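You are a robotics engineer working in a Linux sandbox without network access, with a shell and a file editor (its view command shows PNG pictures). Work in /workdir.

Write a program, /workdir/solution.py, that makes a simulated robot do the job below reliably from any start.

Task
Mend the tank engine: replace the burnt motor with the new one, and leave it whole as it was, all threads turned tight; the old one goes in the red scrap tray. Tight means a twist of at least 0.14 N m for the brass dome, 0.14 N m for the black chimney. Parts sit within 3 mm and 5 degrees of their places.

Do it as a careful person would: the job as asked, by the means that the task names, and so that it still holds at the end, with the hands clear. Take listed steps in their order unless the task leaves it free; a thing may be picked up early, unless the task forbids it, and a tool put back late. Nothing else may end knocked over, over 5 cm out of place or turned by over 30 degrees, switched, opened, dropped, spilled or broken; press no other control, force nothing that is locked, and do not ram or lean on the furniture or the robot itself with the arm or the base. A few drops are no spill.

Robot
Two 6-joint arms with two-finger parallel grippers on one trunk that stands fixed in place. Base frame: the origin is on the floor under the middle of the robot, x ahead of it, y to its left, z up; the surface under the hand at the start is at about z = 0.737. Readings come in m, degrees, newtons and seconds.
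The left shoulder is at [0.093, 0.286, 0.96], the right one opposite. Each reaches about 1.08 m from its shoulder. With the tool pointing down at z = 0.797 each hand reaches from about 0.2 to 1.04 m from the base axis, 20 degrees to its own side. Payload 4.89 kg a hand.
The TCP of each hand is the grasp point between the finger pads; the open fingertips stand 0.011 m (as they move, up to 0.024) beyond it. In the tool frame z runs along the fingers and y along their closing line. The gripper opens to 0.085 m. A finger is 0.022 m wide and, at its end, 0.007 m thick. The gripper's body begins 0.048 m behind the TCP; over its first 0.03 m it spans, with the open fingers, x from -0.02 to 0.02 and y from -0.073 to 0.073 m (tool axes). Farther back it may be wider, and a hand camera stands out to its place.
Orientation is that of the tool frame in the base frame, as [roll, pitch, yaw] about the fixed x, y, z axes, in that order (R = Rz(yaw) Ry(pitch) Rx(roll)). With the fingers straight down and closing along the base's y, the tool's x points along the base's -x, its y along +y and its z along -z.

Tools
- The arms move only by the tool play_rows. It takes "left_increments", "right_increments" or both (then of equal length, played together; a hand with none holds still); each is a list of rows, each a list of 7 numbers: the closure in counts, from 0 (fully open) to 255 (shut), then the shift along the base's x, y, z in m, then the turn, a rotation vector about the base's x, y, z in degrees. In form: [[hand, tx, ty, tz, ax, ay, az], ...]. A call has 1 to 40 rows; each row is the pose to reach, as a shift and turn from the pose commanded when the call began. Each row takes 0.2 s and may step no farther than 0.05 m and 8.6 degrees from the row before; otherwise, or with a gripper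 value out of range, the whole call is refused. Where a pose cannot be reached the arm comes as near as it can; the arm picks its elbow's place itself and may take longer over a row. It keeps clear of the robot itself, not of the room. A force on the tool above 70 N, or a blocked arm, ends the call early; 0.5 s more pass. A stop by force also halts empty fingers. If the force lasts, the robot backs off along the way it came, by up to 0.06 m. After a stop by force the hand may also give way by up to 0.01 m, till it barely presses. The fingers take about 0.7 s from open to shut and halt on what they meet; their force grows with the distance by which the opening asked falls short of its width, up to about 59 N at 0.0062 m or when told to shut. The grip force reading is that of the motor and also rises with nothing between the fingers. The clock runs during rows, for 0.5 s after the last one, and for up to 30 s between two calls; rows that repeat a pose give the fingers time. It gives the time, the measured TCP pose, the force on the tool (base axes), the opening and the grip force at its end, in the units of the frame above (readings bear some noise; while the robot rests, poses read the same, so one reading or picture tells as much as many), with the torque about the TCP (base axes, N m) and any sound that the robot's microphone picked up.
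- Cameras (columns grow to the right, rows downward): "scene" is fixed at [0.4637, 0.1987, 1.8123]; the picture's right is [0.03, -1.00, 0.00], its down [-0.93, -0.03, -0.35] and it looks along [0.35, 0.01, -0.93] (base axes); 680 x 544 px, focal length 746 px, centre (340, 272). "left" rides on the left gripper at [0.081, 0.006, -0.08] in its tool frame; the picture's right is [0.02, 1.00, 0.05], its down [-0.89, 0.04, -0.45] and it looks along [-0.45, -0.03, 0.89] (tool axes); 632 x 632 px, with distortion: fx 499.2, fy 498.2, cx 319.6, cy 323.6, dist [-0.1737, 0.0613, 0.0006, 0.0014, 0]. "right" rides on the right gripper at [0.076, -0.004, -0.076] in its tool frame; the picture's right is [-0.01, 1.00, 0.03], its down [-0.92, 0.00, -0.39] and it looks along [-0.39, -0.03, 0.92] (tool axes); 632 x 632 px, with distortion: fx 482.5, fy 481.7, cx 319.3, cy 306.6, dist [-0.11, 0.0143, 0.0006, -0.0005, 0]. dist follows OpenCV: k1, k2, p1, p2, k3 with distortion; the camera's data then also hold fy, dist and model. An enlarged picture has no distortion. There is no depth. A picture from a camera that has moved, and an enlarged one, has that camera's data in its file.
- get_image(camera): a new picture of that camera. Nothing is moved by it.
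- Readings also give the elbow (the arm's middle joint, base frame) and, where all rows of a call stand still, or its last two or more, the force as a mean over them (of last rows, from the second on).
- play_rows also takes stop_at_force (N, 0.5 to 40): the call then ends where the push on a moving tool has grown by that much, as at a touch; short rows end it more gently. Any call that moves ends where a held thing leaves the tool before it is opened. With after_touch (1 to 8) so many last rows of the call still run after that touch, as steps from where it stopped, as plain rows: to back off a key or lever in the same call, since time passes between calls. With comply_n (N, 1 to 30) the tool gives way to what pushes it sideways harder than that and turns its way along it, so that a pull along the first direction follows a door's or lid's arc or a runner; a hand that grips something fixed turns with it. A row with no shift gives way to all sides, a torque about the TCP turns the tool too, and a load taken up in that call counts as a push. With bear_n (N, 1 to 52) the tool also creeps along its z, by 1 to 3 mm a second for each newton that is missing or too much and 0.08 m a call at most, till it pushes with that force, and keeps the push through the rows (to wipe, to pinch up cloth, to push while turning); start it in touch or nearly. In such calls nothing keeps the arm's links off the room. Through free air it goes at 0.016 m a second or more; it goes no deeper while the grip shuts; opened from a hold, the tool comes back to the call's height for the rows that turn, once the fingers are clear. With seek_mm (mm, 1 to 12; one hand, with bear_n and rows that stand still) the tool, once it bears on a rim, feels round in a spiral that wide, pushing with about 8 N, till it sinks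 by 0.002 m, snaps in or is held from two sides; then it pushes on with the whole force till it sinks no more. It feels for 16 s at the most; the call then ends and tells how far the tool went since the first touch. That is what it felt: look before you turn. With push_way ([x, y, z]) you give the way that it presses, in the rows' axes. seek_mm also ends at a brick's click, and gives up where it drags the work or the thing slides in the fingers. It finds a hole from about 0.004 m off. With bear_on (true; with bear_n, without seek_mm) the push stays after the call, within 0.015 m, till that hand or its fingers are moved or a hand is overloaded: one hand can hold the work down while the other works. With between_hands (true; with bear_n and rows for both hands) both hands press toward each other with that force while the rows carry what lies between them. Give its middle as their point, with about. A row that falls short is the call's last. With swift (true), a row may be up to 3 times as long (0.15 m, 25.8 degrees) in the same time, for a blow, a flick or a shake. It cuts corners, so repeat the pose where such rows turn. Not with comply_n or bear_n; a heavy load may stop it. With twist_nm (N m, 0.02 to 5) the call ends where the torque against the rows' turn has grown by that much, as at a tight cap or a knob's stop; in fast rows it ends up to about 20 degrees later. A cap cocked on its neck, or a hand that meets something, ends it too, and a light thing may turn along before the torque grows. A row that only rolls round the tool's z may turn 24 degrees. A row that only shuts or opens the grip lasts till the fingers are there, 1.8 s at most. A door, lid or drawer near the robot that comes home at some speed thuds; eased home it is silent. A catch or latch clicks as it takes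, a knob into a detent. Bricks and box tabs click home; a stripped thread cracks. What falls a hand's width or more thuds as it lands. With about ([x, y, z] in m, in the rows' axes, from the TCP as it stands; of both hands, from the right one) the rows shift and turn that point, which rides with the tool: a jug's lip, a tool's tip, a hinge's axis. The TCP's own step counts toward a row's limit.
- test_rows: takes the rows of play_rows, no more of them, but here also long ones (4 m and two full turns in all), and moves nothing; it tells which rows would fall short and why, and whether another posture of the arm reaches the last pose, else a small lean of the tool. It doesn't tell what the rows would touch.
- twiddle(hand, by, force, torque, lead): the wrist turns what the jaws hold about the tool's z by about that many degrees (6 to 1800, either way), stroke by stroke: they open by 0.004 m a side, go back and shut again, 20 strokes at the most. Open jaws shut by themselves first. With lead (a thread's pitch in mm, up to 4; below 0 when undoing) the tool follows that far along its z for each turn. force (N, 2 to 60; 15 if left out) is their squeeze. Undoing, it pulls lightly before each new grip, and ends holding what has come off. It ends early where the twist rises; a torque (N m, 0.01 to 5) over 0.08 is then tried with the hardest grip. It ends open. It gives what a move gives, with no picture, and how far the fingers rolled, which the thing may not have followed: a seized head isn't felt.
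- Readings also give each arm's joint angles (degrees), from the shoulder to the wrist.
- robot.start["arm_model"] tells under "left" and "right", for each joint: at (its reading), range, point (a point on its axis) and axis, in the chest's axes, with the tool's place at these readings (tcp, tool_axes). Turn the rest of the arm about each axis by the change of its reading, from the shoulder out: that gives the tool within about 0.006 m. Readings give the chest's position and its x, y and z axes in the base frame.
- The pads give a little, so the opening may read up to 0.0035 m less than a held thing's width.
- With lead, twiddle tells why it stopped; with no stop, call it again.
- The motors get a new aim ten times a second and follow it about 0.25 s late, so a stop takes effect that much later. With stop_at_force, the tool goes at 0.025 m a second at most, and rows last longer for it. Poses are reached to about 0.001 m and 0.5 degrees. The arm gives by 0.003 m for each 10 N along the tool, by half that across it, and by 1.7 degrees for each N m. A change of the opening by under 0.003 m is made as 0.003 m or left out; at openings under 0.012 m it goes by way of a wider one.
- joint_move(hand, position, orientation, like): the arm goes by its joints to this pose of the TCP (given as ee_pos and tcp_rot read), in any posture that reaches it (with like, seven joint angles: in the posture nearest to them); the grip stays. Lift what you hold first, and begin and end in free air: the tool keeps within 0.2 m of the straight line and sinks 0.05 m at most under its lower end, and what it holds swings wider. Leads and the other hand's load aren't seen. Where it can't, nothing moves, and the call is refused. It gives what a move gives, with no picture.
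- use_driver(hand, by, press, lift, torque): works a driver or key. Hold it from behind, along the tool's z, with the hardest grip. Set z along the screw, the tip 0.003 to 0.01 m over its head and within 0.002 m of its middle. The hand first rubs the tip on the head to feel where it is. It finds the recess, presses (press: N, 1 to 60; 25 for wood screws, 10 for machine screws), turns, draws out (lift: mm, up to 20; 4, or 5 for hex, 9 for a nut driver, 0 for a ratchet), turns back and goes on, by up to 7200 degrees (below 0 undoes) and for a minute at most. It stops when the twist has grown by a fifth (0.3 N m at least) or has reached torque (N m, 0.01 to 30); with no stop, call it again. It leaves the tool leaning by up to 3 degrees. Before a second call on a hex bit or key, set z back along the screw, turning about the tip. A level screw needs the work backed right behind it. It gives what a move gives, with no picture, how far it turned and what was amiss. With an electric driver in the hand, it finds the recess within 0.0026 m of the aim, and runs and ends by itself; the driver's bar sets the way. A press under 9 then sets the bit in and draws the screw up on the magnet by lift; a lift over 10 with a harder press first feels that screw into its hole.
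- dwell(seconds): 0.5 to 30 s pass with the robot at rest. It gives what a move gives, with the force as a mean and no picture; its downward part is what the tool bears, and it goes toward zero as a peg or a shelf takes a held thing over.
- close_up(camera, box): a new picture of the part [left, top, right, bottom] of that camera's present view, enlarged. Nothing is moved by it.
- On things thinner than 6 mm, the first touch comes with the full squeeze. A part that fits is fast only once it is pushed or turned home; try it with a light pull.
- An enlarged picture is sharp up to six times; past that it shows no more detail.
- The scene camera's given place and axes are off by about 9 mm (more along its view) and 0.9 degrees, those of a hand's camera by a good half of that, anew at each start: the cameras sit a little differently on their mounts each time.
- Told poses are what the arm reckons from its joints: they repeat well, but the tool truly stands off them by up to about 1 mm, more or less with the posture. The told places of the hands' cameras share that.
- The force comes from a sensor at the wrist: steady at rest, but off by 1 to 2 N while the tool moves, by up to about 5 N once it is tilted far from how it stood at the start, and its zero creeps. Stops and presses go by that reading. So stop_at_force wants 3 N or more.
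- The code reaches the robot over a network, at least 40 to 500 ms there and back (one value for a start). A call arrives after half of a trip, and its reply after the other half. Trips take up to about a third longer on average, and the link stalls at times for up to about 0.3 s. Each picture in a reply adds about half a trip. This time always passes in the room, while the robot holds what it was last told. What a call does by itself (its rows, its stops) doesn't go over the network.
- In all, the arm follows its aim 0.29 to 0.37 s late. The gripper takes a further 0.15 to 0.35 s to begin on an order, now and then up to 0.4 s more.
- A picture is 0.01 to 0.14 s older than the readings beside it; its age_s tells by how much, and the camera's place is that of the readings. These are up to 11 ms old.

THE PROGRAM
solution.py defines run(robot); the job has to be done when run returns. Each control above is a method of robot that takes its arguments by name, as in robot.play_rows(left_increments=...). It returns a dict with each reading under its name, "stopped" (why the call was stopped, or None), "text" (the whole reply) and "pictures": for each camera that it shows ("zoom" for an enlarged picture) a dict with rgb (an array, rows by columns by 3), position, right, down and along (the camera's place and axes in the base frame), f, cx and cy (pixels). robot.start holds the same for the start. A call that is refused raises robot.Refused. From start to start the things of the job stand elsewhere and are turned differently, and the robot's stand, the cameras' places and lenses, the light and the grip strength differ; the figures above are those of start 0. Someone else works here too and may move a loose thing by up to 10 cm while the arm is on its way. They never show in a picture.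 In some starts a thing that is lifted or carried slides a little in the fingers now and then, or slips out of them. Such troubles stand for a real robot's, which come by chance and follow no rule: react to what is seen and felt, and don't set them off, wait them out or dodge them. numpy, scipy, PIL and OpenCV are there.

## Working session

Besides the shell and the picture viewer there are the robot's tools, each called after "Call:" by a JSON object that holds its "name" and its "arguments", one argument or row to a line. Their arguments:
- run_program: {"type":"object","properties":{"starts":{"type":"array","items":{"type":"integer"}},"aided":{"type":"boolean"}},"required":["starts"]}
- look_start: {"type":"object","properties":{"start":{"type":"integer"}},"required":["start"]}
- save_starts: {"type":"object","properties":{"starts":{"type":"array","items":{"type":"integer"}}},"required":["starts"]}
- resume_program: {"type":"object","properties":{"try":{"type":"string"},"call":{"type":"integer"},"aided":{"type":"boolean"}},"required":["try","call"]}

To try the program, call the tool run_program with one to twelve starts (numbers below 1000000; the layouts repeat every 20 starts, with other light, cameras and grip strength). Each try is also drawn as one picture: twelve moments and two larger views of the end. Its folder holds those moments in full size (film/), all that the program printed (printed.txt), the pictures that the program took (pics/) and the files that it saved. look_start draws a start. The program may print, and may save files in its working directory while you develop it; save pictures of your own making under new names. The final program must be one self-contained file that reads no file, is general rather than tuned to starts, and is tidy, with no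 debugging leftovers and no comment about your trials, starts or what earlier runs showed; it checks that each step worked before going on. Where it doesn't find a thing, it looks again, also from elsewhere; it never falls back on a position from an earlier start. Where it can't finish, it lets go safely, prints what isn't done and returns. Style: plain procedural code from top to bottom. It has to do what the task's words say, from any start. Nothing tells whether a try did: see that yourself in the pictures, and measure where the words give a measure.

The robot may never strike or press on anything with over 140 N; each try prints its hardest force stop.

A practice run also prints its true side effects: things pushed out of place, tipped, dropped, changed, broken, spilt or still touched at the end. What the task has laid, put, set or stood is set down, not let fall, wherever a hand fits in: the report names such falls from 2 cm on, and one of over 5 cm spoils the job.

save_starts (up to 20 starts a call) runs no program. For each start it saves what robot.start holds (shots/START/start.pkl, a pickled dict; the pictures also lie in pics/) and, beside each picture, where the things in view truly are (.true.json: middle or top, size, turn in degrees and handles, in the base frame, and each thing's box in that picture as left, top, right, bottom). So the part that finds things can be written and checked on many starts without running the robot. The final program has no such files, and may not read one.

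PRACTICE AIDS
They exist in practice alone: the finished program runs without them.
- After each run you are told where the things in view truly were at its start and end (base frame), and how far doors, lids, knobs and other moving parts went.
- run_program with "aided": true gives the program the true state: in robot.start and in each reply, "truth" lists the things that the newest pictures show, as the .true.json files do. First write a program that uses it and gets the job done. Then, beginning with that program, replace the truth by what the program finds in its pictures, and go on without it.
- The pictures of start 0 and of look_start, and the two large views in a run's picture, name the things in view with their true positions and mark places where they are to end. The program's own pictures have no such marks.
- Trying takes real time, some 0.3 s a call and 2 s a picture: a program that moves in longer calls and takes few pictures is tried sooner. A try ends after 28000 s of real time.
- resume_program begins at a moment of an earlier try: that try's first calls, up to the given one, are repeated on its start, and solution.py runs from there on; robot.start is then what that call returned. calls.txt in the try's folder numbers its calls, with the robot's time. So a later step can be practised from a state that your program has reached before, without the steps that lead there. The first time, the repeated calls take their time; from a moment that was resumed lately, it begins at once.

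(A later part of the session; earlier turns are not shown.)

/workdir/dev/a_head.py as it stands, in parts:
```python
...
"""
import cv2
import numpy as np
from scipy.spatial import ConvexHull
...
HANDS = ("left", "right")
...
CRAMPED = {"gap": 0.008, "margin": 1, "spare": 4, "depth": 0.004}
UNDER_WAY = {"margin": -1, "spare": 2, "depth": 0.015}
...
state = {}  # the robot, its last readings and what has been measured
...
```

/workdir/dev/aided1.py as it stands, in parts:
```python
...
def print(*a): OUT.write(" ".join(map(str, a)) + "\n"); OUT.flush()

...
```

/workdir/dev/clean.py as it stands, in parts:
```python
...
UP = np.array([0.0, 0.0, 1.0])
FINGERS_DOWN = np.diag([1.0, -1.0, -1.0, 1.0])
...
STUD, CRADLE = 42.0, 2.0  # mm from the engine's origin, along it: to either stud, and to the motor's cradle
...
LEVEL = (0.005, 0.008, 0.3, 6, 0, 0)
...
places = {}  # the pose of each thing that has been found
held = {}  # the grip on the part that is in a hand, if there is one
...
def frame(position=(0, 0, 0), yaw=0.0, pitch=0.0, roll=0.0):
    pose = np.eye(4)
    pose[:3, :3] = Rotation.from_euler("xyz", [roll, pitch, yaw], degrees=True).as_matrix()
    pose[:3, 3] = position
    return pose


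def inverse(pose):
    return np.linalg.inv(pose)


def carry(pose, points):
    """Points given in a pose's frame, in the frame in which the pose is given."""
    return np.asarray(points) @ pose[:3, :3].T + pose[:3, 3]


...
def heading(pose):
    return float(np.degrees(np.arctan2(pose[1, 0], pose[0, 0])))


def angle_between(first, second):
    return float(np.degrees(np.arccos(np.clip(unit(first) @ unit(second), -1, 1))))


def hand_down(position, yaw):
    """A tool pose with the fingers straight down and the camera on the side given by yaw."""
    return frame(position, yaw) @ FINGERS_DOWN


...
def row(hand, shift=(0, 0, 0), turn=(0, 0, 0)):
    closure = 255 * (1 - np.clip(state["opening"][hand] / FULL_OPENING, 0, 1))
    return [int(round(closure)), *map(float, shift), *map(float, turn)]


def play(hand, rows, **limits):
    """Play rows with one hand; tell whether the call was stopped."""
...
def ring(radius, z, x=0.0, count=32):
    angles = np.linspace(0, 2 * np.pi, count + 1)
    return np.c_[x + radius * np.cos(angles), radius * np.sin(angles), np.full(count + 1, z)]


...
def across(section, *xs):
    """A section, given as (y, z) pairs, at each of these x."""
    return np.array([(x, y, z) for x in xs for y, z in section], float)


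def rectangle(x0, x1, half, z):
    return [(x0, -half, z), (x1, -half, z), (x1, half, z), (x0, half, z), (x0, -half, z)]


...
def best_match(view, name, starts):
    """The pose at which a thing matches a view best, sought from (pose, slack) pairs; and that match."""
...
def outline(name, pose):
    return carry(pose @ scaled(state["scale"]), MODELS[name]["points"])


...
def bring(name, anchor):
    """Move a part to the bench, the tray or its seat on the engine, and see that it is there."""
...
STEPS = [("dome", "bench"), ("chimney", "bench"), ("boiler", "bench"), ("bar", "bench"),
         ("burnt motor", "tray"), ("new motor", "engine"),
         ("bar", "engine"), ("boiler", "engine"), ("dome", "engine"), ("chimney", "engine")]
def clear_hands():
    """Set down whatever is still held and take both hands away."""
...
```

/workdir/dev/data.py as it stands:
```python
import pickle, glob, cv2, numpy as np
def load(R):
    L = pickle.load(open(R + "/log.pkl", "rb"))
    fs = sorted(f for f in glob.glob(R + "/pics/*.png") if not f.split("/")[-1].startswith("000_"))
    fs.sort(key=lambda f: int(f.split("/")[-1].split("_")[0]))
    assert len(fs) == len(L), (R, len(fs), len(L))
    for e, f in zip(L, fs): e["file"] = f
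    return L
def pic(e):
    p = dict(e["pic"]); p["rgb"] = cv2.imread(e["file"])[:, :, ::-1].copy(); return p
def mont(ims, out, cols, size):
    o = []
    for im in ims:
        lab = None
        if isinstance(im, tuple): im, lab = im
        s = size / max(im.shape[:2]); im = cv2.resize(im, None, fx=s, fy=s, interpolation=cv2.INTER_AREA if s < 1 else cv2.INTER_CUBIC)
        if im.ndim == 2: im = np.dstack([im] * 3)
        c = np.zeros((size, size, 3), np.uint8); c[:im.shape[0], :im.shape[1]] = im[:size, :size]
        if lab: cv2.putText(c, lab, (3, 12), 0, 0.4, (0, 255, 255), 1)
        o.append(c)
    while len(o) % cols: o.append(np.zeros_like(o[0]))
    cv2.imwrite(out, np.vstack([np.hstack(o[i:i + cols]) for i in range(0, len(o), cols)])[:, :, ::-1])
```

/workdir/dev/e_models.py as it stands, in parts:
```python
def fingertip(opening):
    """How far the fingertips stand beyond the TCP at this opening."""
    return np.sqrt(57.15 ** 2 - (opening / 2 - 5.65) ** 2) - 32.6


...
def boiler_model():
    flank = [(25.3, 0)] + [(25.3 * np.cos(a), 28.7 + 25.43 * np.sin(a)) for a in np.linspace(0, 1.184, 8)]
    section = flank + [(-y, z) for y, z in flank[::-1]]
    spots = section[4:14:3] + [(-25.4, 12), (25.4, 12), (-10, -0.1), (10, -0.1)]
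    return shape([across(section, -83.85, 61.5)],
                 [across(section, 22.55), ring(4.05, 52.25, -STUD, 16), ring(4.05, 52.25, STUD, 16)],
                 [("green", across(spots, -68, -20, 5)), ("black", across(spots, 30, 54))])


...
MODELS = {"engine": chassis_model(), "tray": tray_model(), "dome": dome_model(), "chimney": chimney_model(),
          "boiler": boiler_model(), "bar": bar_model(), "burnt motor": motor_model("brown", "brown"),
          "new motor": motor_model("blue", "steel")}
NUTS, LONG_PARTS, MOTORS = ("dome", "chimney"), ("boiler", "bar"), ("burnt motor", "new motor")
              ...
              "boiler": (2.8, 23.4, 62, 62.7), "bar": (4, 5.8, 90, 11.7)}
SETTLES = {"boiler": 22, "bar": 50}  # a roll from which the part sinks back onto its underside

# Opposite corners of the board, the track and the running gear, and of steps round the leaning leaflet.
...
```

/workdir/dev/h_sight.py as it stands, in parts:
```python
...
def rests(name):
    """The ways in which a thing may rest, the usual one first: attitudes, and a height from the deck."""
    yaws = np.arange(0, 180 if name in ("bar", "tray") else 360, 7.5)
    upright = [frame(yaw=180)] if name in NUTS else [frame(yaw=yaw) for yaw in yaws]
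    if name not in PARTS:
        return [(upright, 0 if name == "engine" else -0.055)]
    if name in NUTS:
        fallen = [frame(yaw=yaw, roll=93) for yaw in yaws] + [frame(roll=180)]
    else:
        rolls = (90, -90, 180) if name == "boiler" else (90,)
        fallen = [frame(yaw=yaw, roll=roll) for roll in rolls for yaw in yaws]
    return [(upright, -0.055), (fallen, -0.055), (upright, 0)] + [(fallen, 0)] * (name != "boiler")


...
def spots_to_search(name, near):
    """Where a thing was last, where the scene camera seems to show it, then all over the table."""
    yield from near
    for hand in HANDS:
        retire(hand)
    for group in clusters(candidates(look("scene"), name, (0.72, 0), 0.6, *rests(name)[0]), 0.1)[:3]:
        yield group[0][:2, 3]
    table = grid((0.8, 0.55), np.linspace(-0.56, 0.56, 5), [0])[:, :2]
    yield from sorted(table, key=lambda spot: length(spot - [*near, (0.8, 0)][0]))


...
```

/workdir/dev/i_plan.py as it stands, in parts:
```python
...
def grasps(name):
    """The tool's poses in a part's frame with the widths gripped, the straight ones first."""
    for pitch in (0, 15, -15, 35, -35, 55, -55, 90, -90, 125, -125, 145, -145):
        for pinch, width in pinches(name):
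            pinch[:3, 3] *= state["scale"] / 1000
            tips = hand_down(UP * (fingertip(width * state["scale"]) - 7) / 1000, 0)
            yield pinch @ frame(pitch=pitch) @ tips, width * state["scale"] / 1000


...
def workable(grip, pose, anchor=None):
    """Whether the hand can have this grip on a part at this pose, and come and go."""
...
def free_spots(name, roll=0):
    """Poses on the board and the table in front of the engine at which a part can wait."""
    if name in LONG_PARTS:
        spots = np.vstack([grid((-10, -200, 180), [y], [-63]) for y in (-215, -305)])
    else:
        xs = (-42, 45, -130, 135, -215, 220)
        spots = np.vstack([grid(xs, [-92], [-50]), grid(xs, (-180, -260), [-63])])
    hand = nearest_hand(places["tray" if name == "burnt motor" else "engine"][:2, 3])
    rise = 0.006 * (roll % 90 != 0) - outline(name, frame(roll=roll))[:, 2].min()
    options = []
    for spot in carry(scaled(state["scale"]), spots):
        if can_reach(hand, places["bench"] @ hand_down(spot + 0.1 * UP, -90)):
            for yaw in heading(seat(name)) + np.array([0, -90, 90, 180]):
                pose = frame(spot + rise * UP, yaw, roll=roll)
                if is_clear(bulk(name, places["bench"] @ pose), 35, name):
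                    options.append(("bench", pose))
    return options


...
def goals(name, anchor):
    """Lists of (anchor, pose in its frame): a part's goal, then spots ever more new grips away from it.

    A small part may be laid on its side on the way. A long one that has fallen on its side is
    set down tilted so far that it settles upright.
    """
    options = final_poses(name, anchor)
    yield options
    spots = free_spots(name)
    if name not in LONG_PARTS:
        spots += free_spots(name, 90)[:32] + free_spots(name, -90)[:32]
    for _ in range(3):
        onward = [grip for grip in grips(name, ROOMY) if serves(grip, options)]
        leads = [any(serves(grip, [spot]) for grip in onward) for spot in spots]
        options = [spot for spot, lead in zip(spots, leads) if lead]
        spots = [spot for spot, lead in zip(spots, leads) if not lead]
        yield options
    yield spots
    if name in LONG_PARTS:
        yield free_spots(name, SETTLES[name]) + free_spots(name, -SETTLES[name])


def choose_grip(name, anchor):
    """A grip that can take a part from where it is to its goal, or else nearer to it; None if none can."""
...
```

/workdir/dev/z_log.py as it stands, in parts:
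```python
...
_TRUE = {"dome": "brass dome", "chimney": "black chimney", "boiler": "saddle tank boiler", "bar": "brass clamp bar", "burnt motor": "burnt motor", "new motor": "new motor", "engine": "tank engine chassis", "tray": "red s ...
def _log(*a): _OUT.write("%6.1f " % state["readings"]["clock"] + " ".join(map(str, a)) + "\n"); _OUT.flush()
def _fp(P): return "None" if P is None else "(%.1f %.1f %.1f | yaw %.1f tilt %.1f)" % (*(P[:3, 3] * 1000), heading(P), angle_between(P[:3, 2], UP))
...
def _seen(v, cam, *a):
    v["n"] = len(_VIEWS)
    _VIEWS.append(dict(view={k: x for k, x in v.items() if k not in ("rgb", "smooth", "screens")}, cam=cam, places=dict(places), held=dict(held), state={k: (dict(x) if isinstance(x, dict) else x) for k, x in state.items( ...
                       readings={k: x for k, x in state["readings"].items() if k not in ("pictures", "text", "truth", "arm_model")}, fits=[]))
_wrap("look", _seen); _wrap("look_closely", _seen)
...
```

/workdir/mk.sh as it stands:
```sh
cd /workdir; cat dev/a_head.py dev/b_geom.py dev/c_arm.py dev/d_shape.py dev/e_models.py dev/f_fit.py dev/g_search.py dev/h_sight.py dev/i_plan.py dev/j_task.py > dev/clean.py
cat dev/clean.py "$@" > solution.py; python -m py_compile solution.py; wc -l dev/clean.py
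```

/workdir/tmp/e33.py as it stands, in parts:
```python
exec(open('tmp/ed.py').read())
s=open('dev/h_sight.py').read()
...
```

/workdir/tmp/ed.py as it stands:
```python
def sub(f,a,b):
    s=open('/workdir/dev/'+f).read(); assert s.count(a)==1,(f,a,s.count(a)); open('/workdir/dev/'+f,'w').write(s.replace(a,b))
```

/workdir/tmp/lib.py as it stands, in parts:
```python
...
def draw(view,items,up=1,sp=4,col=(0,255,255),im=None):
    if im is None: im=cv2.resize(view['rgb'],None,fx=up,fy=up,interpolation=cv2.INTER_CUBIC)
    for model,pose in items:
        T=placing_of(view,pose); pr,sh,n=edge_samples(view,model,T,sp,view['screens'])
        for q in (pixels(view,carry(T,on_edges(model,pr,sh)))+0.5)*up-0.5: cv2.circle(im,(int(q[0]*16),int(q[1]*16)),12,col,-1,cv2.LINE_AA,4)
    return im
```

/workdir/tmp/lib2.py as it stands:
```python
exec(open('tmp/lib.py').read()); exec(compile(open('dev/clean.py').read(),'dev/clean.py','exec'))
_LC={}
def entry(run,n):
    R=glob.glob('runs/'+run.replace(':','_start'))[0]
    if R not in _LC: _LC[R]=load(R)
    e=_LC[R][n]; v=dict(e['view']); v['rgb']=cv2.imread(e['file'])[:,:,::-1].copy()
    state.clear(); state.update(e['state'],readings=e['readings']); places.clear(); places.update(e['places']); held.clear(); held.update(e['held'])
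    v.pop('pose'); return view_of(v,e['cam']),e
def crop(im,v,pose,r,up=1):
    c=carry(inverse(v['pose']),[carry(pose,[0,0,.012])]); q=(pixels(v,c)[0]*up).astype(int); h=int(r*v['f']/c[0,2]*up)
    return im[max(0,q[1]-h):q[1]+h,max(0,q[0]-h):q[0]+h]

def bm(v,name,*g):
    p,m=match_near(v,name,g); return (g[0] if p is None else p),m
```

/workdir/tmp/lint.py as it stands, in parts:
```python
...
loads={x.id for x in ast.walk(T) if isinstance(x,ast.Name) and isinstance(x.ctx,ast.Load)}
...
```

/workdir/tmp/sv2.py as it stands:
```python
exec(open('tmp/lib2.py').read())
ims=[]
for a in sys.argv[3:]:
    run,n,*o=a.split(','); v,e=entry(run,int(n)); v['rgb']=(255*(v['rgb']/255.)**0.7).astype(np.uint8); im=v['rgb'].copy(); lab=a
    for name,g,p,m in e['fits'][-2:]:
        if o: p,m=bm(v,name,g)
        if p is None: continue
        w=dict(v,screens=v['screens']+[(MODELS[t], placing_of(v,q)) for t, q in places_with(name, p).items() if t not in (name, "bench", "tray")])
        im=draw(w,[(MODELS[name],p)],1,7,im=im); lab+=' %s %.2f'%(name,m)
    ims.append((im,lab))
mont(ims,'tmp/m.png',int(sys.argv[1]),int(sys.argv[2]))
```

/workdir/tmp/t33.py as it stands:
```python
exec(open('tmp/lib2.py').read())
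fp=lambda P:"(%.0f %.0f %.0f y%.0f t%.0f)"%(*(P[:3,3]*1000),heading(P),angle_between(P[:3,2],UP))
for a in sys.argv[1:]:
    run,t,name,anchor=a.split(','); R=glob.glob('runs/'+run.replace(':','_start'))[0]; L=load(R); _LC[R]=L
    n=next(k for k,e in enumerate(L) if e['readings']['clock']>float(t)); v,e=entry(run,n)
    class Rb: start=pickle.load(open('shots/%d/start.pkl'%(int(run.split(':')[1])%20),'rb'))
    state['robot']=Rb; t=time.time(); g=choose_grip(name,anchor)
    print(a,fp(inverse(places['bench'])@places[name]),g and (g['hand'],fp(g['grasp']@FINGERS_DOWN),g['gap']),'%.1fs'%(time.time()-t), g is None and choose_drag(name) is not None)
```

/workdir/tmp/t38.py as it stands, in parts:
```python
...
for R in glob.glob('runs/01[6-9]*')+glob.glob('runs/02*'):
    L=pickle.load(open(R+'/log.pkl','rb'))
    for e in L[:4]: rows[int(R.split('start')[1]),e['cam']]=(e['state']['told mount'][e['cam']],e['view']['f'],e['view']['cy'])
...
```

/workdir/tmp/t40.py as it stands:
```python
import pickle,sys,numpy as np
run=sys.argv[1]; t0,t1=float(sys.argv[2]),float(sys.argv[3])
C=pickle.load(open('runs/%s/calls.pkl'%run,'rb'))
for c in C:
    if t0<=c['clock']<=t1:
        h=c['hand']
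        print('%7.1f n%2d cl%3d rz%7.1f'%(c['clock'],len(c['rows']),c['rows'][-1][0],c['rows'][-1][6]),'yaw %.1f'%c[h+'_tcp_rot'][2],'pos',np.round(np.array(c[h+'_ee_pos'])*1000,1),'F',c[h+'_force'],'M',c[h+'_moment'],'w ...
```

```bash
cd /workdir && python - <<'E'
exec(open('tmp/ed.py').read())
sub('e_models.py','''                 [across(section, 22.55), ring(4.05, 52.25, -STUD, 16), ring(4.05, 52.25, STUD, 16)],
''','''                 [across(section, 22.55), ring(4.05, 52.25, -STUD, 16), ring(4.05, 52.25, STUD, 16),
                  rectangle(-81.3, 59, 22.8, 0)],
''')
E
sh mk.sh dev/z_log.py; cat > tmp/t44.py <<'E'
exec(open('tmp/lib2.py').read())
ims=[]
for n in (65,71,77,83,89):
    v,e=entry('024:131',n); name,g,p,m=e['fits'][-1]
    c=carry(p,[0,0,.028]); R=[]
    for roll in np.arange(-157.5,181,22.5):
        best=(0,None)
        for dy in (-.008,0,.008):
            q=frame(c,heading(p))@frame([0,dy,0],roll=roll)@frame([0,0,-.028]); q[2,3]+=places['bench'][2,3]-.061-outline(name,q)[:,2].min()
            pp,mm=best_match(v,name,[(q,LEVEL)])
            if mm>best[0]: best=(mm,pp)
        R.append((best[0],roll,best[1]))
    print(n,' '.join('%d:%.2f'%(r,m) for m,r,_ in R))
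    m,r,p=max(R,key=lambda x:x[0]); v['rgb']=(255*(v['rgb']/255.)**0.7).astype(np.uint8)
    if n in (65,89): ims.append((draw(v,[(MODELS[name],p)],1,7,im=v['rgb'].copy()),'%d %d'%(n,r)))
mont(ims,'tmp/m.png',2,700)
E
python tmp/t44.py
```

```text
1514 dev/clean.py
65 -157:0.53 -135:0.61 -112:0.46 -90:0.49 -67:0.68 -45:0.48 -22:0.40 0:0.53 22:0.59 45:0.62 67:0.63 90:0.49 112:0.59 135:0.51 157:0.44 180:0.43
71 -157:0.50 -135:0.58 -112:0.41 -90:0.49 -67:0.74 -45:0.70 -22:0.60 0:0.61 22:0.60 45:0.63 67:0.58 90:0.65 112:0.77 135:0.52 157:0.46 180:0.52
77 -157:0.37 -135:0.36 -112:0.45 -90:0.62 -67:0.51 -45:0.67 -22:0.60 0:0.69 22:0.55 45:0.65 67:0.54 90:0.62 112:0.63 135:0.60 157:0.50 180:0.97
83 -157:0.40 -135:0.36 -112:0.50 -90:0.70 -67:0.70 -45:0.64 -22:0.58 0:0.76 22:0.56 45:0.69 67:0.53 90:0.62 112:0.61 135:0.57 157:0.52 180:0.96
89 -157:0.28 -135:0.37 -112:0.42 -90:0.61 -67:0.61 -45:0.50 -22:0.60 0:0.71 22:0.47 45:0.65 67:0.38 90:0.50 112:0.60 135:0.53 157:0.50 180:0.97
```

View /workdir/tmp/m.png

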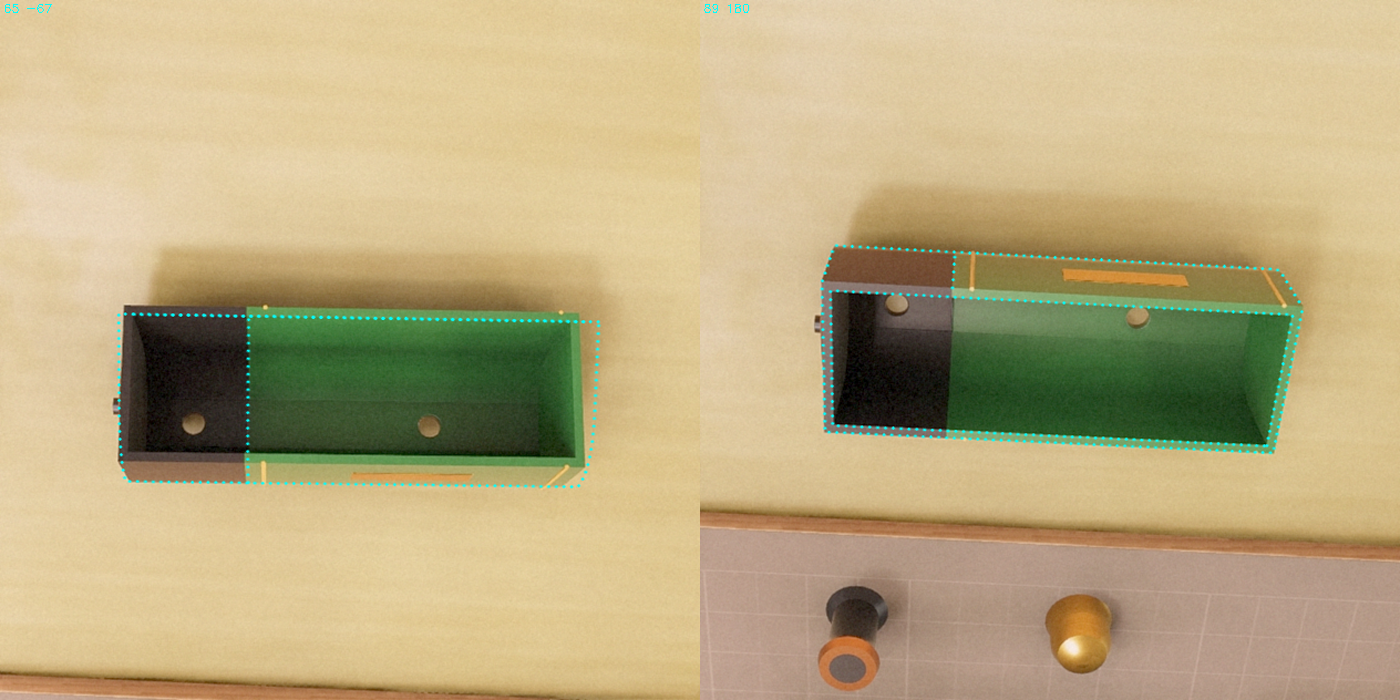

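```bash
cd /workdir && sed -e 's/for n in (65,71,77,83,89)/for n in (65,71)/' -e 's/np.arange(-157.5,181,22.5)/(-165,-155,-145,-140,-135,-130,-125,-115,115,125,135,145,155)/' -e 's/(-.008,0,.008)/np.arange(-.024,.025,.006)/' tmp/t44.py > tmp/t45.py && python tmp/t45.py; grep -v "is_at\|FIND\|checked\| match " runs/024_start131/out.txt | awk '$1>666 && $1<960' | cut -c1-110 | head -30
```

```text
65 -165:0.47 -155:0.53 -145:0.52 -140:0.88 -135:0.61 -130:0.44 -125:0.54 -115:0.41 115:0.66 125:0.76 135:0.51 145:0.45 155:0.46
71 -165:0.40 -155:0.53 -145:0.58 -140:0.88 -135:0.58 -130:0.59 -125:0.54 -115:0.48 115:0.65 125:0.71 135:0.53 145:0.41 155:0.47
 683.1   grip right (0.0 -13.2 28.3 | yaw 0.0 tilt 62.0) 0.02
 694.6 Error rival boiler 0.57 0.72
 694.6   FOUND boiler (-81.5 -188.2 -43.2 | yaw 0.2 tilt 89.9)
 694.6   take False
 712.2 Error no grip
 712.2 Error make_room boiler
 730.3 Error dragged boiler [-0.04   0.005  0.   ]
 738.8 Error rival boiler 0.77 0.89
 738.8   FOUND boiler (-77.2 -191.4 -35.2 | yaw 0.1 tilt 90.1)
 756.2   grip right (0.0 -13.2 28.3 | yaw 0.0 tilt 62.0) 0.008
 767.9 Error rival boiler 0.77 0.96
 767.9   FOUND boiler (-77.4 -175.4 -10.9 | yaw 0.2 tilt 177.4)
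 767.9   take False
 785.6 Error no grip
 785.6 Error make_room boiler
 806.4 Error dragged boiler [-0.04   0.005  0.   ]
 814.9   FOUND boiler (-77.0 -194.4 -60.9 | yaw 0.2 tilt 2.0)
 832.8   grip right (0.0 0.0 37.6 | yaw 0.0 tilt 0.0) 0.02
 844.1   FOUND boiler (-76.6 -196.8 -60.7 | yaw 0.0 tilt 3.8)
 861.8   take True
 866.7   lower engine False short 87.7
 875.7   lower down (-9.7 -208.7 -61.1 | yaw -0.0 tilt 0.0) True short 0.8
 885.0 Error rival boiler 0.77 0.88
 885.0   FOUND boiler (-9.2 -176.0 -59.8 | yaw -0.4 tilt 5.7)
 902.6   grip right (0.0 0.0 37.6 | yaw 0.0 tilt 0.0) 0.02
 913.1 Error rival boiler 0.76 0.91
 913.1   FOUND boiler (-10.1 -203.3 -34.9 | yaw 0.4 tilt 89.9)
 913.1   take False
 930.9   grip right (0.0 -13.2 28.3 | yaw 0.0 tilt 62.0) 0.02
 942.4 Error rival boiler 0.77 0.97
```

```bash
cd /workdir && python - <<'E'
exec(open('tmp/ed.py').read())
sub('h_sight.py','''    if name in NUTS:
        fallen = [frame(yaw=yaw, roll=93) for yaw in yaws] + [frame(roll=180)]
    else:
        rolls = (90, -90, 180) if name == "boiler" else (90,)
        fallen = [frame(yaw=yaw, roll=roll) for roll in rolls for yaw in yaws]
    return [(upright, -0.055), (fallen, -0.055), (upright, 0)] + [(fallen, 0)] * (name != "boiler")
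''','''    if name == "boiler":
        return [([frame(yaw=yaw, roll=roll) for roll in rolls for yaw in yaws], -0.055)
                for rolls in BOILER_FACES] + [(upright, 0)]
    if name in NUTS:
        fallen = [frame(yaw=yaw, roll=93) for yaw in yaws] + [frame(roll=180)]
    else:
        fallen = [frame(yaw=yaw, roll=90) for yaw in yaws]
    return [(upright, -0.055), (fallen, -0.055), (upright, 0), (fallen, 0)]
''')
sub('e_models.py','''SETTLES = {"boiler": 22, "bar": 50}  # a roll from which the part sinks back onto its underside
''','''
# The rolls at which the boiler can lie, and those by way of which a long part that has fallen over
# is righted. From the first of these it sinks back onto its underside.
BOILER_FACES = [(0,), (90, -90), (107, -107), (141, -141), (180,)]
RIGHTING = {"boiler": (22, 90, 141), "bar": (50,)}
''')
sub('i_plan.py','''    if name in LONG_PARTS:
        yield free_spots(name, SETTLES[name]) + free_spots(name, -SETTLES[name])
''','''    for roll in RIGHTING.get(name, ()):
        yield free_spots(name, roll) + free_spots(name, -roll)
''')
sub('i_plan.py','''A long one that has fallen on its side is
    set down tilted so far that it settles upright.''','''A long one that has fallen over is rolled
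    back face by face, and at last set down tilted so far that it settles upright.''')
sub('i_plan.py','''            for hand in HANDS:
                for yaw in (0, 180):
                    wrist = along @ frame(pitch=lean) @ hand_down([-lean / 4000, 0, fingertip(0) / 1000], yaw)
                    grip = {"name": name, "hand": hand, "grasp": inverse(pose) @ wrist, "points": points, **CRAMPED}
                    if all(workable(grip, stage) for stage in stages):
                        return {**grip, **UNDER_WAY, "width": 0, "gap": 0}, reach * along[:3, 0]
''','''            for ahead, hand, yaw in product((0, 0.006), HANDS, (0, 180)):
                tips = hand_down([-lean / 4000, 0, fingertip(0) / 1000], yaw)
                wrist = along @ frame([ahead, 0, 0], pitch=lean) @ tips
                grip = {"name": name, "hand": hand, "grasp": inverse(pose) @ wrist, "points": points, **CRAMPED}
                if all(workable(grip, stage) for stage in stages):
                    return {**grip, **UNDER_WAY, "width": 0, "gap": 0}, reach * along[:3, 0]
''')
sub('a_head.py','''import cv2
''','''from itertools import product

import cv2
''')
E
cat > tmp/mkres.py <<'E'
# python tmp/mkres.py run:start time step_index  -> dev/z_resume.py
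import sys,pickle,glob,base64
R=glob.glob('runs/'+sys.argv[1].replace(':','_start'))[0]; L=pickle.load(open(R+'/log.pkl','rb'))
e=next(e for e in L if e['readings']['clock']>=float(sys.argv[2]))
open('dev/z_resume.py','w').write('''
import base64
_S, _P = pickle.loads(base64.b64decode(%r))
def _run(robot):
    state.update(_S, robot=robot, readings=robot.start); places.update(_P)
    for h in HANDS:
        if h not in robot.start["pictures"]: robot.start["pictures"][h] = robot.get_image(camera=h)["pictures"][h]
    robot.start.setdefault("arm_model", %r)
    play("left", [row("left")])
    try: bring(*STEPS[%d]); print("brought")
    except RuntimeError as t: print(t)
    clear_hands()
'''%(base64.b64encode(pickle.dumps((e['state'],e['places']))),pickle.load(open('shots/%d/start.pkl'%(int(sys.argv[1].split(':')[1])%20),'rb'))['arm_model'],int(sys.argv[3])))
print(e['readings']['clock'])
E
sh mk.sh; python tmp/lint.py | head -5; python tmp/t33.py 024:113,735,bar,engine 024:131,497,boiler,engine; python tmp/t27.py 024:131,64 024:131,70 024:131,76 024:131,82 024:131,88; python tmp/mkres.py 024:131 497 7; sh mk.sh dev/z_log.py dev/z_resume.py
```

```text
1522 dev/clean.py
unused top: {'run'}
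clear_hands unused set() undefined {'trouble'} shadows set()
run unused set() undefined {'trouble'} shadows set()
['mount', 'opening', 'readings', 'robot', 'safe height', 'scale', 'tight', 'told mount', 'twisted'] ['height', 'seat', 'way', 'width']
024:113,735,bar,engine (-42 -47 -49 y-1 t2) None 0.1s True
024:131,497,boiler,engine (-13 -239 -10 y3 t180) ('right', '(8 0 12 y180 t145)', 0.008) 1.9s False
024:131,64 boiler 0.91(-12 -274 -17 y2 t139) 0.91(-12 -274 -18 y3 t139) 0.89(-12 -274 -17 y3 t141) 0.89(-12 -274 -17 y3 t141) 0.86(-11 -258 -58 y2 t4) 0.74(-14 -250 -26 y2 t107)
024:131,70 boiler 0.93(-12 -274 -17 y3 t141) 0.93(-12 -274 -17 y3 t141) 0.92(-12 -274 -18 y2 t139) 0.92(-12 -274 -18 y3 t139) 0.90(-13 -240 -27 y2 t104) 0.86(-14 -244 -19 y3 t107)
024:131,76 boiler 0.86(-10 -200 -41 y-0 t88) 0.85(-9 -175 -58 y-1 t7) 0.82(-11 -185 -11 y-0 t174) 0.81(-11 -162 -35 y1 t90) 0.81(-11 -182 -13 y1 t180) 0.81(-11 -145 -26 y-0 t107)
024:131,82 boiler 0.94(-11 -183 -12 y1 t178) 0.93(-11 -183 -13 y0 t180) 0.84(-11 -157 -34 y1 t96) 0.82(-10 -204 -34 y-0 t87) 0.80(-9 -177 -59 y-1 t6) 0.80(-10 -204 -36 y1 t90)
024:131,88 boiler 0.95(-10 -208 -12 y0 t180) 0.95(-10 -208 -12 y0 t180) 0.94(-10 -208 -12 y1 t179) 0.94(-10 -208 -12 y1 t179) 0.87(-9 -229 -33 y-0 t88) 0.80(-10 -185 -24 y0 t107)
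497.8
1522 dev/clean.py
```

```bash
cd /workdir && python - <<'E'
exec(open('tmp/ed.py').read())
sub('i_plan.py','90, -90, 125, -125, 145, -145):','90, -90, 180, 125, -125, 145, -145):')
E
sh mk.sh dev/z_log.py dev/z_resume.py; cat > tmp/t46.py <<'E'
exec(open('tmp/t33.py').read())
for k in range(6):
    g=choose_grip(name,anchor)
    if g is None: print('nogrip'); break
    held.update(g); w,p=next(((w,p) for op in goals(name,anchor) for w,p in op if workable(held,places[w]@p,w)),('noplace',None)); held.clear()
    low=lambda P:1000*(carry(P@g['grasp'],g['points'])[:,2].min()-outline(name,P)[:,2].min())
    print(g['hand'],fp(g['grasp']@FINGERS_DOWN),g['gap'],'->',w,fp(p),'low %.1f %.1f'%(low(places[name]),low(places[w]@p))); places[name]=places[w]@p
    if 15<angle_between(p[:3,2],UP)<30: places[name]=places[w]@frame(p[:3,3]*[1,1,0]+[0,0,-.061],heading(p))
    elif w=='bench': places[name][2,3]+=places['bench'][2,3]-.061-outline(name,places[name])[:,2].min()
    if w==anchor: break
E
python tmp/t46.py 024:131,497,boiler,engine
```

```text
1522 dev/clean.py
024:131,497,boiler,engine (-13 -239 -10 y3 t180) ('right', '(0 0 9 y180 t180)', 0.02) 1.1s False
right (0 0 9 y180 t180) 0.02 -> bench (-10 -209 -9 y0 t141) low 24.9 0.2
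right (0 8 17 y180 t118) 0.02 -> bench (-10 -209 -37 y0 t90) low 7.6 -1.2
right (0 13 28 y0 t62) 0.02 -> bench (-10 -209 -46 y0 t22) low 4.3 0.1
right (0 0 38 y0 t0) 0.02 -> engine (0 0 0 y0 t0) low 20.9 21.1
```

```bash
cd /workdir && sh mk.sh dev/z_log.py dev/z_resume.py && tail -5 solution.py | cut -c1-120
```

```text
1522 dev/clean.py
    robot.start.setdefault("arm_model", {'left': {'at': [29.84, 8.43, 0.01, 78.79, 87.21, 89.99, 29.83], 'range': [[-170
    play("left", [row("left")])
    try: bring(*STEPS[7]); print("brought")
    except RuntimeError as t: print(t)
    clear_hands()
```

Call:
{"name": "resume_program", "arguments": {
  "try": "024_start131",
  "call": 239
}}

```text
start 131: the program ran to its end; ended at 1214 s after 296 calls; force stops 0; side effects: none; picture: runs/025_start131/film.png
truly, at the start (base frame, m): new motor middle [0.539, -0.388, 0.764], turned -147.0 degrees; saddle tank boiler middle [0.705, -0.18, 0.832], turned -98.0 degrees; brass dome middle [0.709, -0.148, 0.869], turned 32.0 degrees; black chimney middle [0.698, -0.229, 0.875], turned -98.0 degrees; engine scrap top [0.802, 0.076, 0.763], turned 6.0 degrees; tank engine chassis middle [0.708, -0.156, 0.821], turned -98.0 degrees
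truly, at the end (base frame, m): 
the boiler did not get to the engine
```

```bash
cd /workdir && cat > tmp/brief.sh <<'E'
grep -v "is_at\|FIND\|checked" runs/$1/out.txt | awk '{k=$1" "$2; if ($0 ~ / match /) {l=$0; pm=1} else {if (pm) print l; pm=0; print}}' | sed 's/ d (.*) / /' | cut -c1-${3:-110} | head -$2
E
sh tmp/brief.sh 025_start131 32
```

```text
 499.6 BRING ('boiler', 'engine')
 499.6   grip right (0.0 0.0 9.0 | yaw 180.0 tilt 180.0) 0.02
 504.9     v0 boiler match 0.96 (469.2 -144.2 795.0 | yaw -94.8 tilt 179.7) 
 514.1   take True
 523.0   lower down (-9.7 -208.7 -8.9 | yaw -0.0 tilt 141.0) True short -6.9
 526.4     v1 boiler match 0.69 (498.6 -150.2 790.2 | yaw -97.1 tilt 141.0) 
 538.8   grip right (0.0 7.8 17.1 | yaw 180.0 tilt 118.0) 0.02
 559.9     v7 boiler match 0.80 (503.4 -149.3 789.1 | yaw -95.5 tilt 139.1) 
 559.9 Error rival boiler 0.68 0.80
 559.9   FOUND boiler (-11.9 -203.3 -17.4 | yaw 1.9 tilt 139.1)
 559.9   take False
 581.3   grip right (0.0 7.8 17.1 | yaw 180.0 tilt 118.0) 0.02
 602.6     v13 boiler match 0.78 (507.4 -150.3 746.9 | yaw -96.4 tilt 27.5) 
 602.6   FOUND boiler (-11.4 -199.2 -59.5 | yaw 1.0 tilt 27.5)
 602.6   take False
 624.3   grip right (0.0 0.0 37.6 | yaw 0.0 tilt 0.0) 0.02
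 636.0     v19 boiler match 0.74 (510.2 -149.8 755.1 | yaw -96.1 tilt 36.0) 
 636.0 Error rival boiler 0.74 0.81
 636.0   FOUND boiler (-12.3 -196.5 -51.4 | yaw 1.3 tilt 36.0)
 636.0   take False
 657.7   grip right (0.0 0.0 37.6 | yaw 0.0 tilt 0.0) 0.02
 657.7 Error make_room boiler
 666.7     v23 boiler match 0.71 (514.9 -151.5 750.0 | yaw -96.2 tilt 38.8) 
 675.4 Error dragged boiler [-0.04   0.005  0.   ]
 683.7     v25 boiler match 0.79 (512.9 -150.5 749.9 | yaw -96.1 tilt 38.7) 
 683.7   FOUND boiler (-12.0 -193.8 -56.6 | yaw 1.3 tilt 38.7)
 705.5   grip right (0.0 0.0 37.6 | yaw 0.0 tilt 0.0) 0.02
 717.4     v31 boiler match 0.79 (513.2 -150.6 750.0 | yaw -96.1 tilt 38.7) 
 717.4 Error rival boiler 0.79 0.84
 717.4   FOUND boiler (-11.9 -193.5 -56.5 | yaw 1.3 tilt 38.7)
 741.3   take True
 746.3     v34 boiler match 0.53 (708.6 -192.5 911.7 | yaw -100.3 tilt 9.1) HELD
```

```bash
cd /workdir && ls runs/025_start131/pics | head -4; python tmp/sv2.py 4 330 025:131,1 025:131,5 025:131,7 025:131,11 025:131,13 025:131,19 025:131,25 025:131,34 2>&1 | tail -3; grep " v5 \| v11 " runs/025_start131/out.txt | cut -c1-150;  sed -n '/^def edge_samples/,/^def scaled/p' dev/clean.py | sed -n '1,40p'
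```

```text
280_right.json
280_right.png
281_left.json
281_left.png
    assert len(fs) == len(L), (R, len(fs), len(L))
           ^^^^^^^^^^^^^^^^^
AssertionError: ('runs/025_start131', 100, 98)
 544.8     v5 boiler match 0.95 (499.8 -150.0 791.3 | yaw -96.7 tilt 139.0) d (-0.3 -0.2 -1.6 | yaw -0.8 tilt 2.0) 
 586.7     v11 boiler match 0.89 (503.9 -150.4 790.2 | yaw -95.7 tilt 139.3) d (1.0 0.3 -1.2 | yaw 0.4 tilt 0.3) 
def edge_samples(view, model, placing, spacing, screens=()):
    """Points on the model's visible edges: their segments, their shares of them, their normals."""
    corners = carry(placing, model["points"])
    flat = (corners[:, :2] / np.maximum(corners[:, 2:], 1e-3) * view["f"]).astype(np.float32)
    chains = [span[cv2.convexHull(flat[span], returnPoints=False)[:, 0]] for span in model["solids"]]
    chains = [np.r_[chain, chain[0]] for chain in chains] + model["lines"]
    pairs = np.vstack([np.c_[chain[:-1], chain[1:]] for chain in chains])
    spans = np.linalg.norm(flat[pairs[:, 1]] - flat[pairs[:, 0]], axis=1) + 1e-6
    spans[corners[pairs, 2].min(1) < 0.02] = 1e-6
    walked = np.cumsum(spans, dtype=float)
    stops = np.arange(spacing / 2, walked[-1], max(spacing, walked[-1] / 2500))
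    index = np.searchsorted(walked, stops)
    pairs, shares = pairs[index], (1 - (walked[index] - stops) / spans[index])[:, None]
    first, last = corners[pairs[:, 0]], corners[pairs[:, 1]]
    points = first + shares * (last - first)
    tangents = unit(pixels(view, points + 1e-4 * unit(last - first)) - pixels(view, points))
    seen = visible(view, points, [(model, placing), *screens])
    return pairs[seen], shares[seen], tangents[seen] @ [[0, 1], [-1, 0]]


def on_edges(model, pairs, shares):
    return model["points"][pairs[:, 0]] * (1 - shares) + model["points"][pairs[:, 1]] * shares


def edges_across(view, spots, normals, reach):
    """The clearest colour steps within reach pixels along each normal: offsets and clearness."""
    steps = np.arange(-reach - 2, reach + 3)
    lines = spots[:, None] + steps[None, :, None] * normals[:, None]
    tangents = (normals @ [[0, 1], [-1, 0]])[:, None]
    profile = np.mean([cv2.remap(view["smooth"], (lines + k * tangents).astype(np.float32), None,
                                 cv2.INTER_LINEAR, borderMode=cv2.BORDER_REPLICATE)
                       for k in (-3, -1.5, 0, 1.5, 3)], axis=0)
    slope = np.linalg.norm(profile[:, 2:] - profile[:, :-2], axis=2)
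    before, here, after = slope[:, :-2], slope[:, 1:-1], slope[:, 2:]
    peaks = np.where((here >= before) & (here > after), here, 0)
    fine = steps[2:-2] + np.clip((after - before) / (4 * here - 2 * (before + after) + 1e-6), -0.5, 0.5)
    best = np.argsort(-peaks, axis=1)[:, :5]
    strength = np.maximum(np.take_along_axis(peaks, best, 1) - 3.0, 0)
    return np.take_along_axis(fine, best, 1), strength / (strength + 12.0)
```

View /workdir/tmp/m.png

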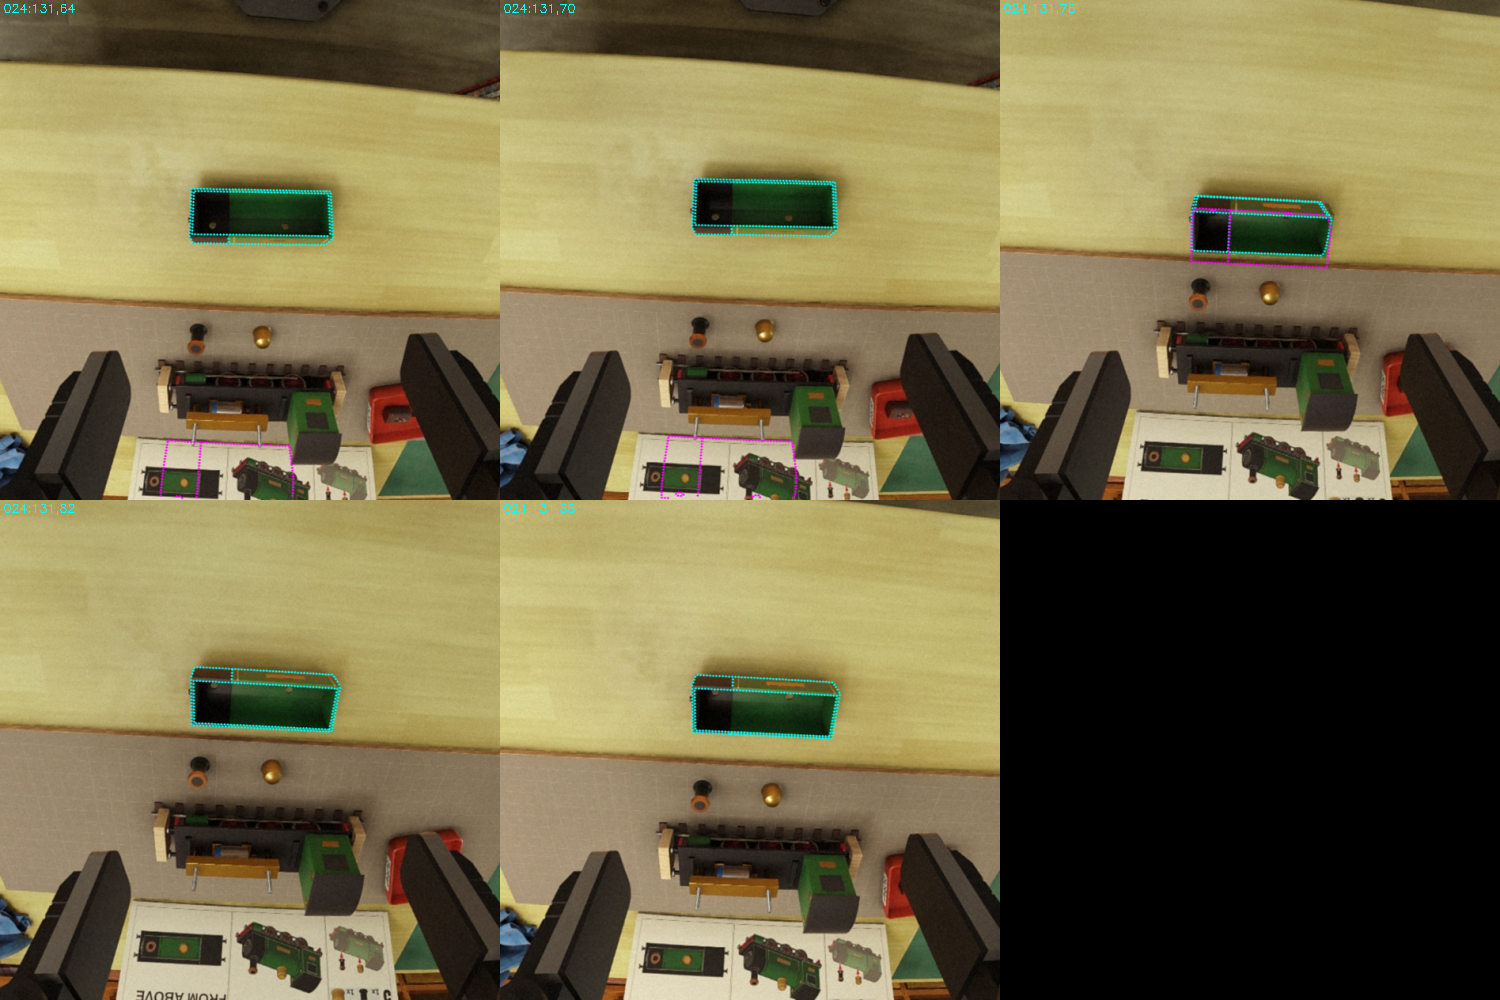

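```bash
cd /workdir && sed -i 's/^    assert len(fs) == len(L), (R, len(fs), len(L))/    fs = fs[len(fs) - len(L):]/' tmp/lib.py && python tmp/t40.py 025_start131 540 556 | cut -c1-150; python tmp/t40.py 025_start131 586 598 | cut -c1-150; python tmp/sv2.py 4 330 025:131,5 025:131,7 025:131,12 025:131,13
```

```text
  544.8 n17 cl 12 rz  -88.2 yaw 82.8 pos [ 452.4 -143.7  851.3] F [1.5, 0.5, -0.6] M [-0.1, 0.15, -0.02] w 0.0813 g 0.1 
  546.9 n 3 cl 12 rz    0.5 yaw 83.2 pos [ 468.6 -146.8  821.2] F [1.0, 0.2, 0.2] M [-0.08, 0.12, 0.01] w 0.0813 g 0.1 
  548.2 n 2 cl 12 rz    0.1 yaw 83.7 pos [ 468.6 -146.7  821.2] F [0.8, 0.0, 0.2] M [-0.05, 0.12, 0.02] w 0.0813 g 0.0 
  550.9 n 9 cl 12 rz    0.0 yaw 83.7 pos [ 482.4 -148.   782.9] F [0.9, 0.0, 0.2] M [-0.04, 0.13, 0.02] w 0.0813 g 0.0 
  552.6 n 1 cl 99 rz    0.0 yaw 83.7 pos [ 482.3 -148.1  782.9] F [0.3, 0.1, -0.2] M [-0.04, 0.03, 0.02] w 0.0525 g 0.1 
  554.1 n 3 cl 99 rz    0.0 yaw 83.7 pos [ 482.3 -147.8  812.9] F [1.4, 0.5, -0.9] M [-0.08, 0.12, -0.06] w 0.0525 g 0.1 
  586.7 n15 cl 12 rz  -87.1 yaw 84.6 pos [ 459.4 -145.5  851.5] F [1.3, 0.1, -0.3] M [-0.06, 0.13, 0.01] w 0.0813 g 0.1 
  588.8 n 3 cl 12 rz   -0.3 yaw 84.1 pos [ 472.8 -146.6  819.8] F [1.0, -0.1, -0.8] M [-0.02, 0.06, 0.01] w 0.0813 g 0.1 
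  590.1 n 2 cl 12 rz    0.2 yaw 84.1 pos [ 471.7 -147.4  819.9] F [0.9, 0.1, -0.3] M [-0.07, 0.09, 0.0] w 0.0813 g 0.1 
  592.8 n 9 cl 12 rz    0.0 yaw 84.1 pos [ 486.9 -148.6  782.4] F [0.9, -0.4, 0.1] M [0.01, 0.11, 0.03] w 0.0813 g 0.0 
  595.1 n 1 cl 99 rz    0.0 yaw 84.4 pos [ 487.  -148.7  781.9] F [1.1, -0.2, -0.3] M [-0.04, 0.12, 0.0] w 0.0515 g 0.0 
  596.6 n 3 cl 99 rz    0.0 yaw 84.4 pos [ 486.7 -148.6  812.2] F [1.4, -0.1, -0.6] M [-0.05, 0.14, -0.03] w 0.0515 g 0.1 Traceback (most recent call last):
  File "/workdir/tmp/sv2.py", line 4, in <module>
    run,n,*o=a.split(','); v,e=entry(run,int(n)); v['rgb']=(255*(v['rgb']/255.)**0.7).astype(np.uint8); im=v['rgb'].copy(); lab=a
                               ~~~~~^^^^^^^^^^^^
  File "<string>", line 5, in entry
  File "/workdir/dev/data.py", line 6, in load
    assert len(fs) == len(L), (R, len(fs), len(L))
           ^^^^^^^^^^^^^^^^^
AssertionError: ('runs/025_start131', 100, 98)
```

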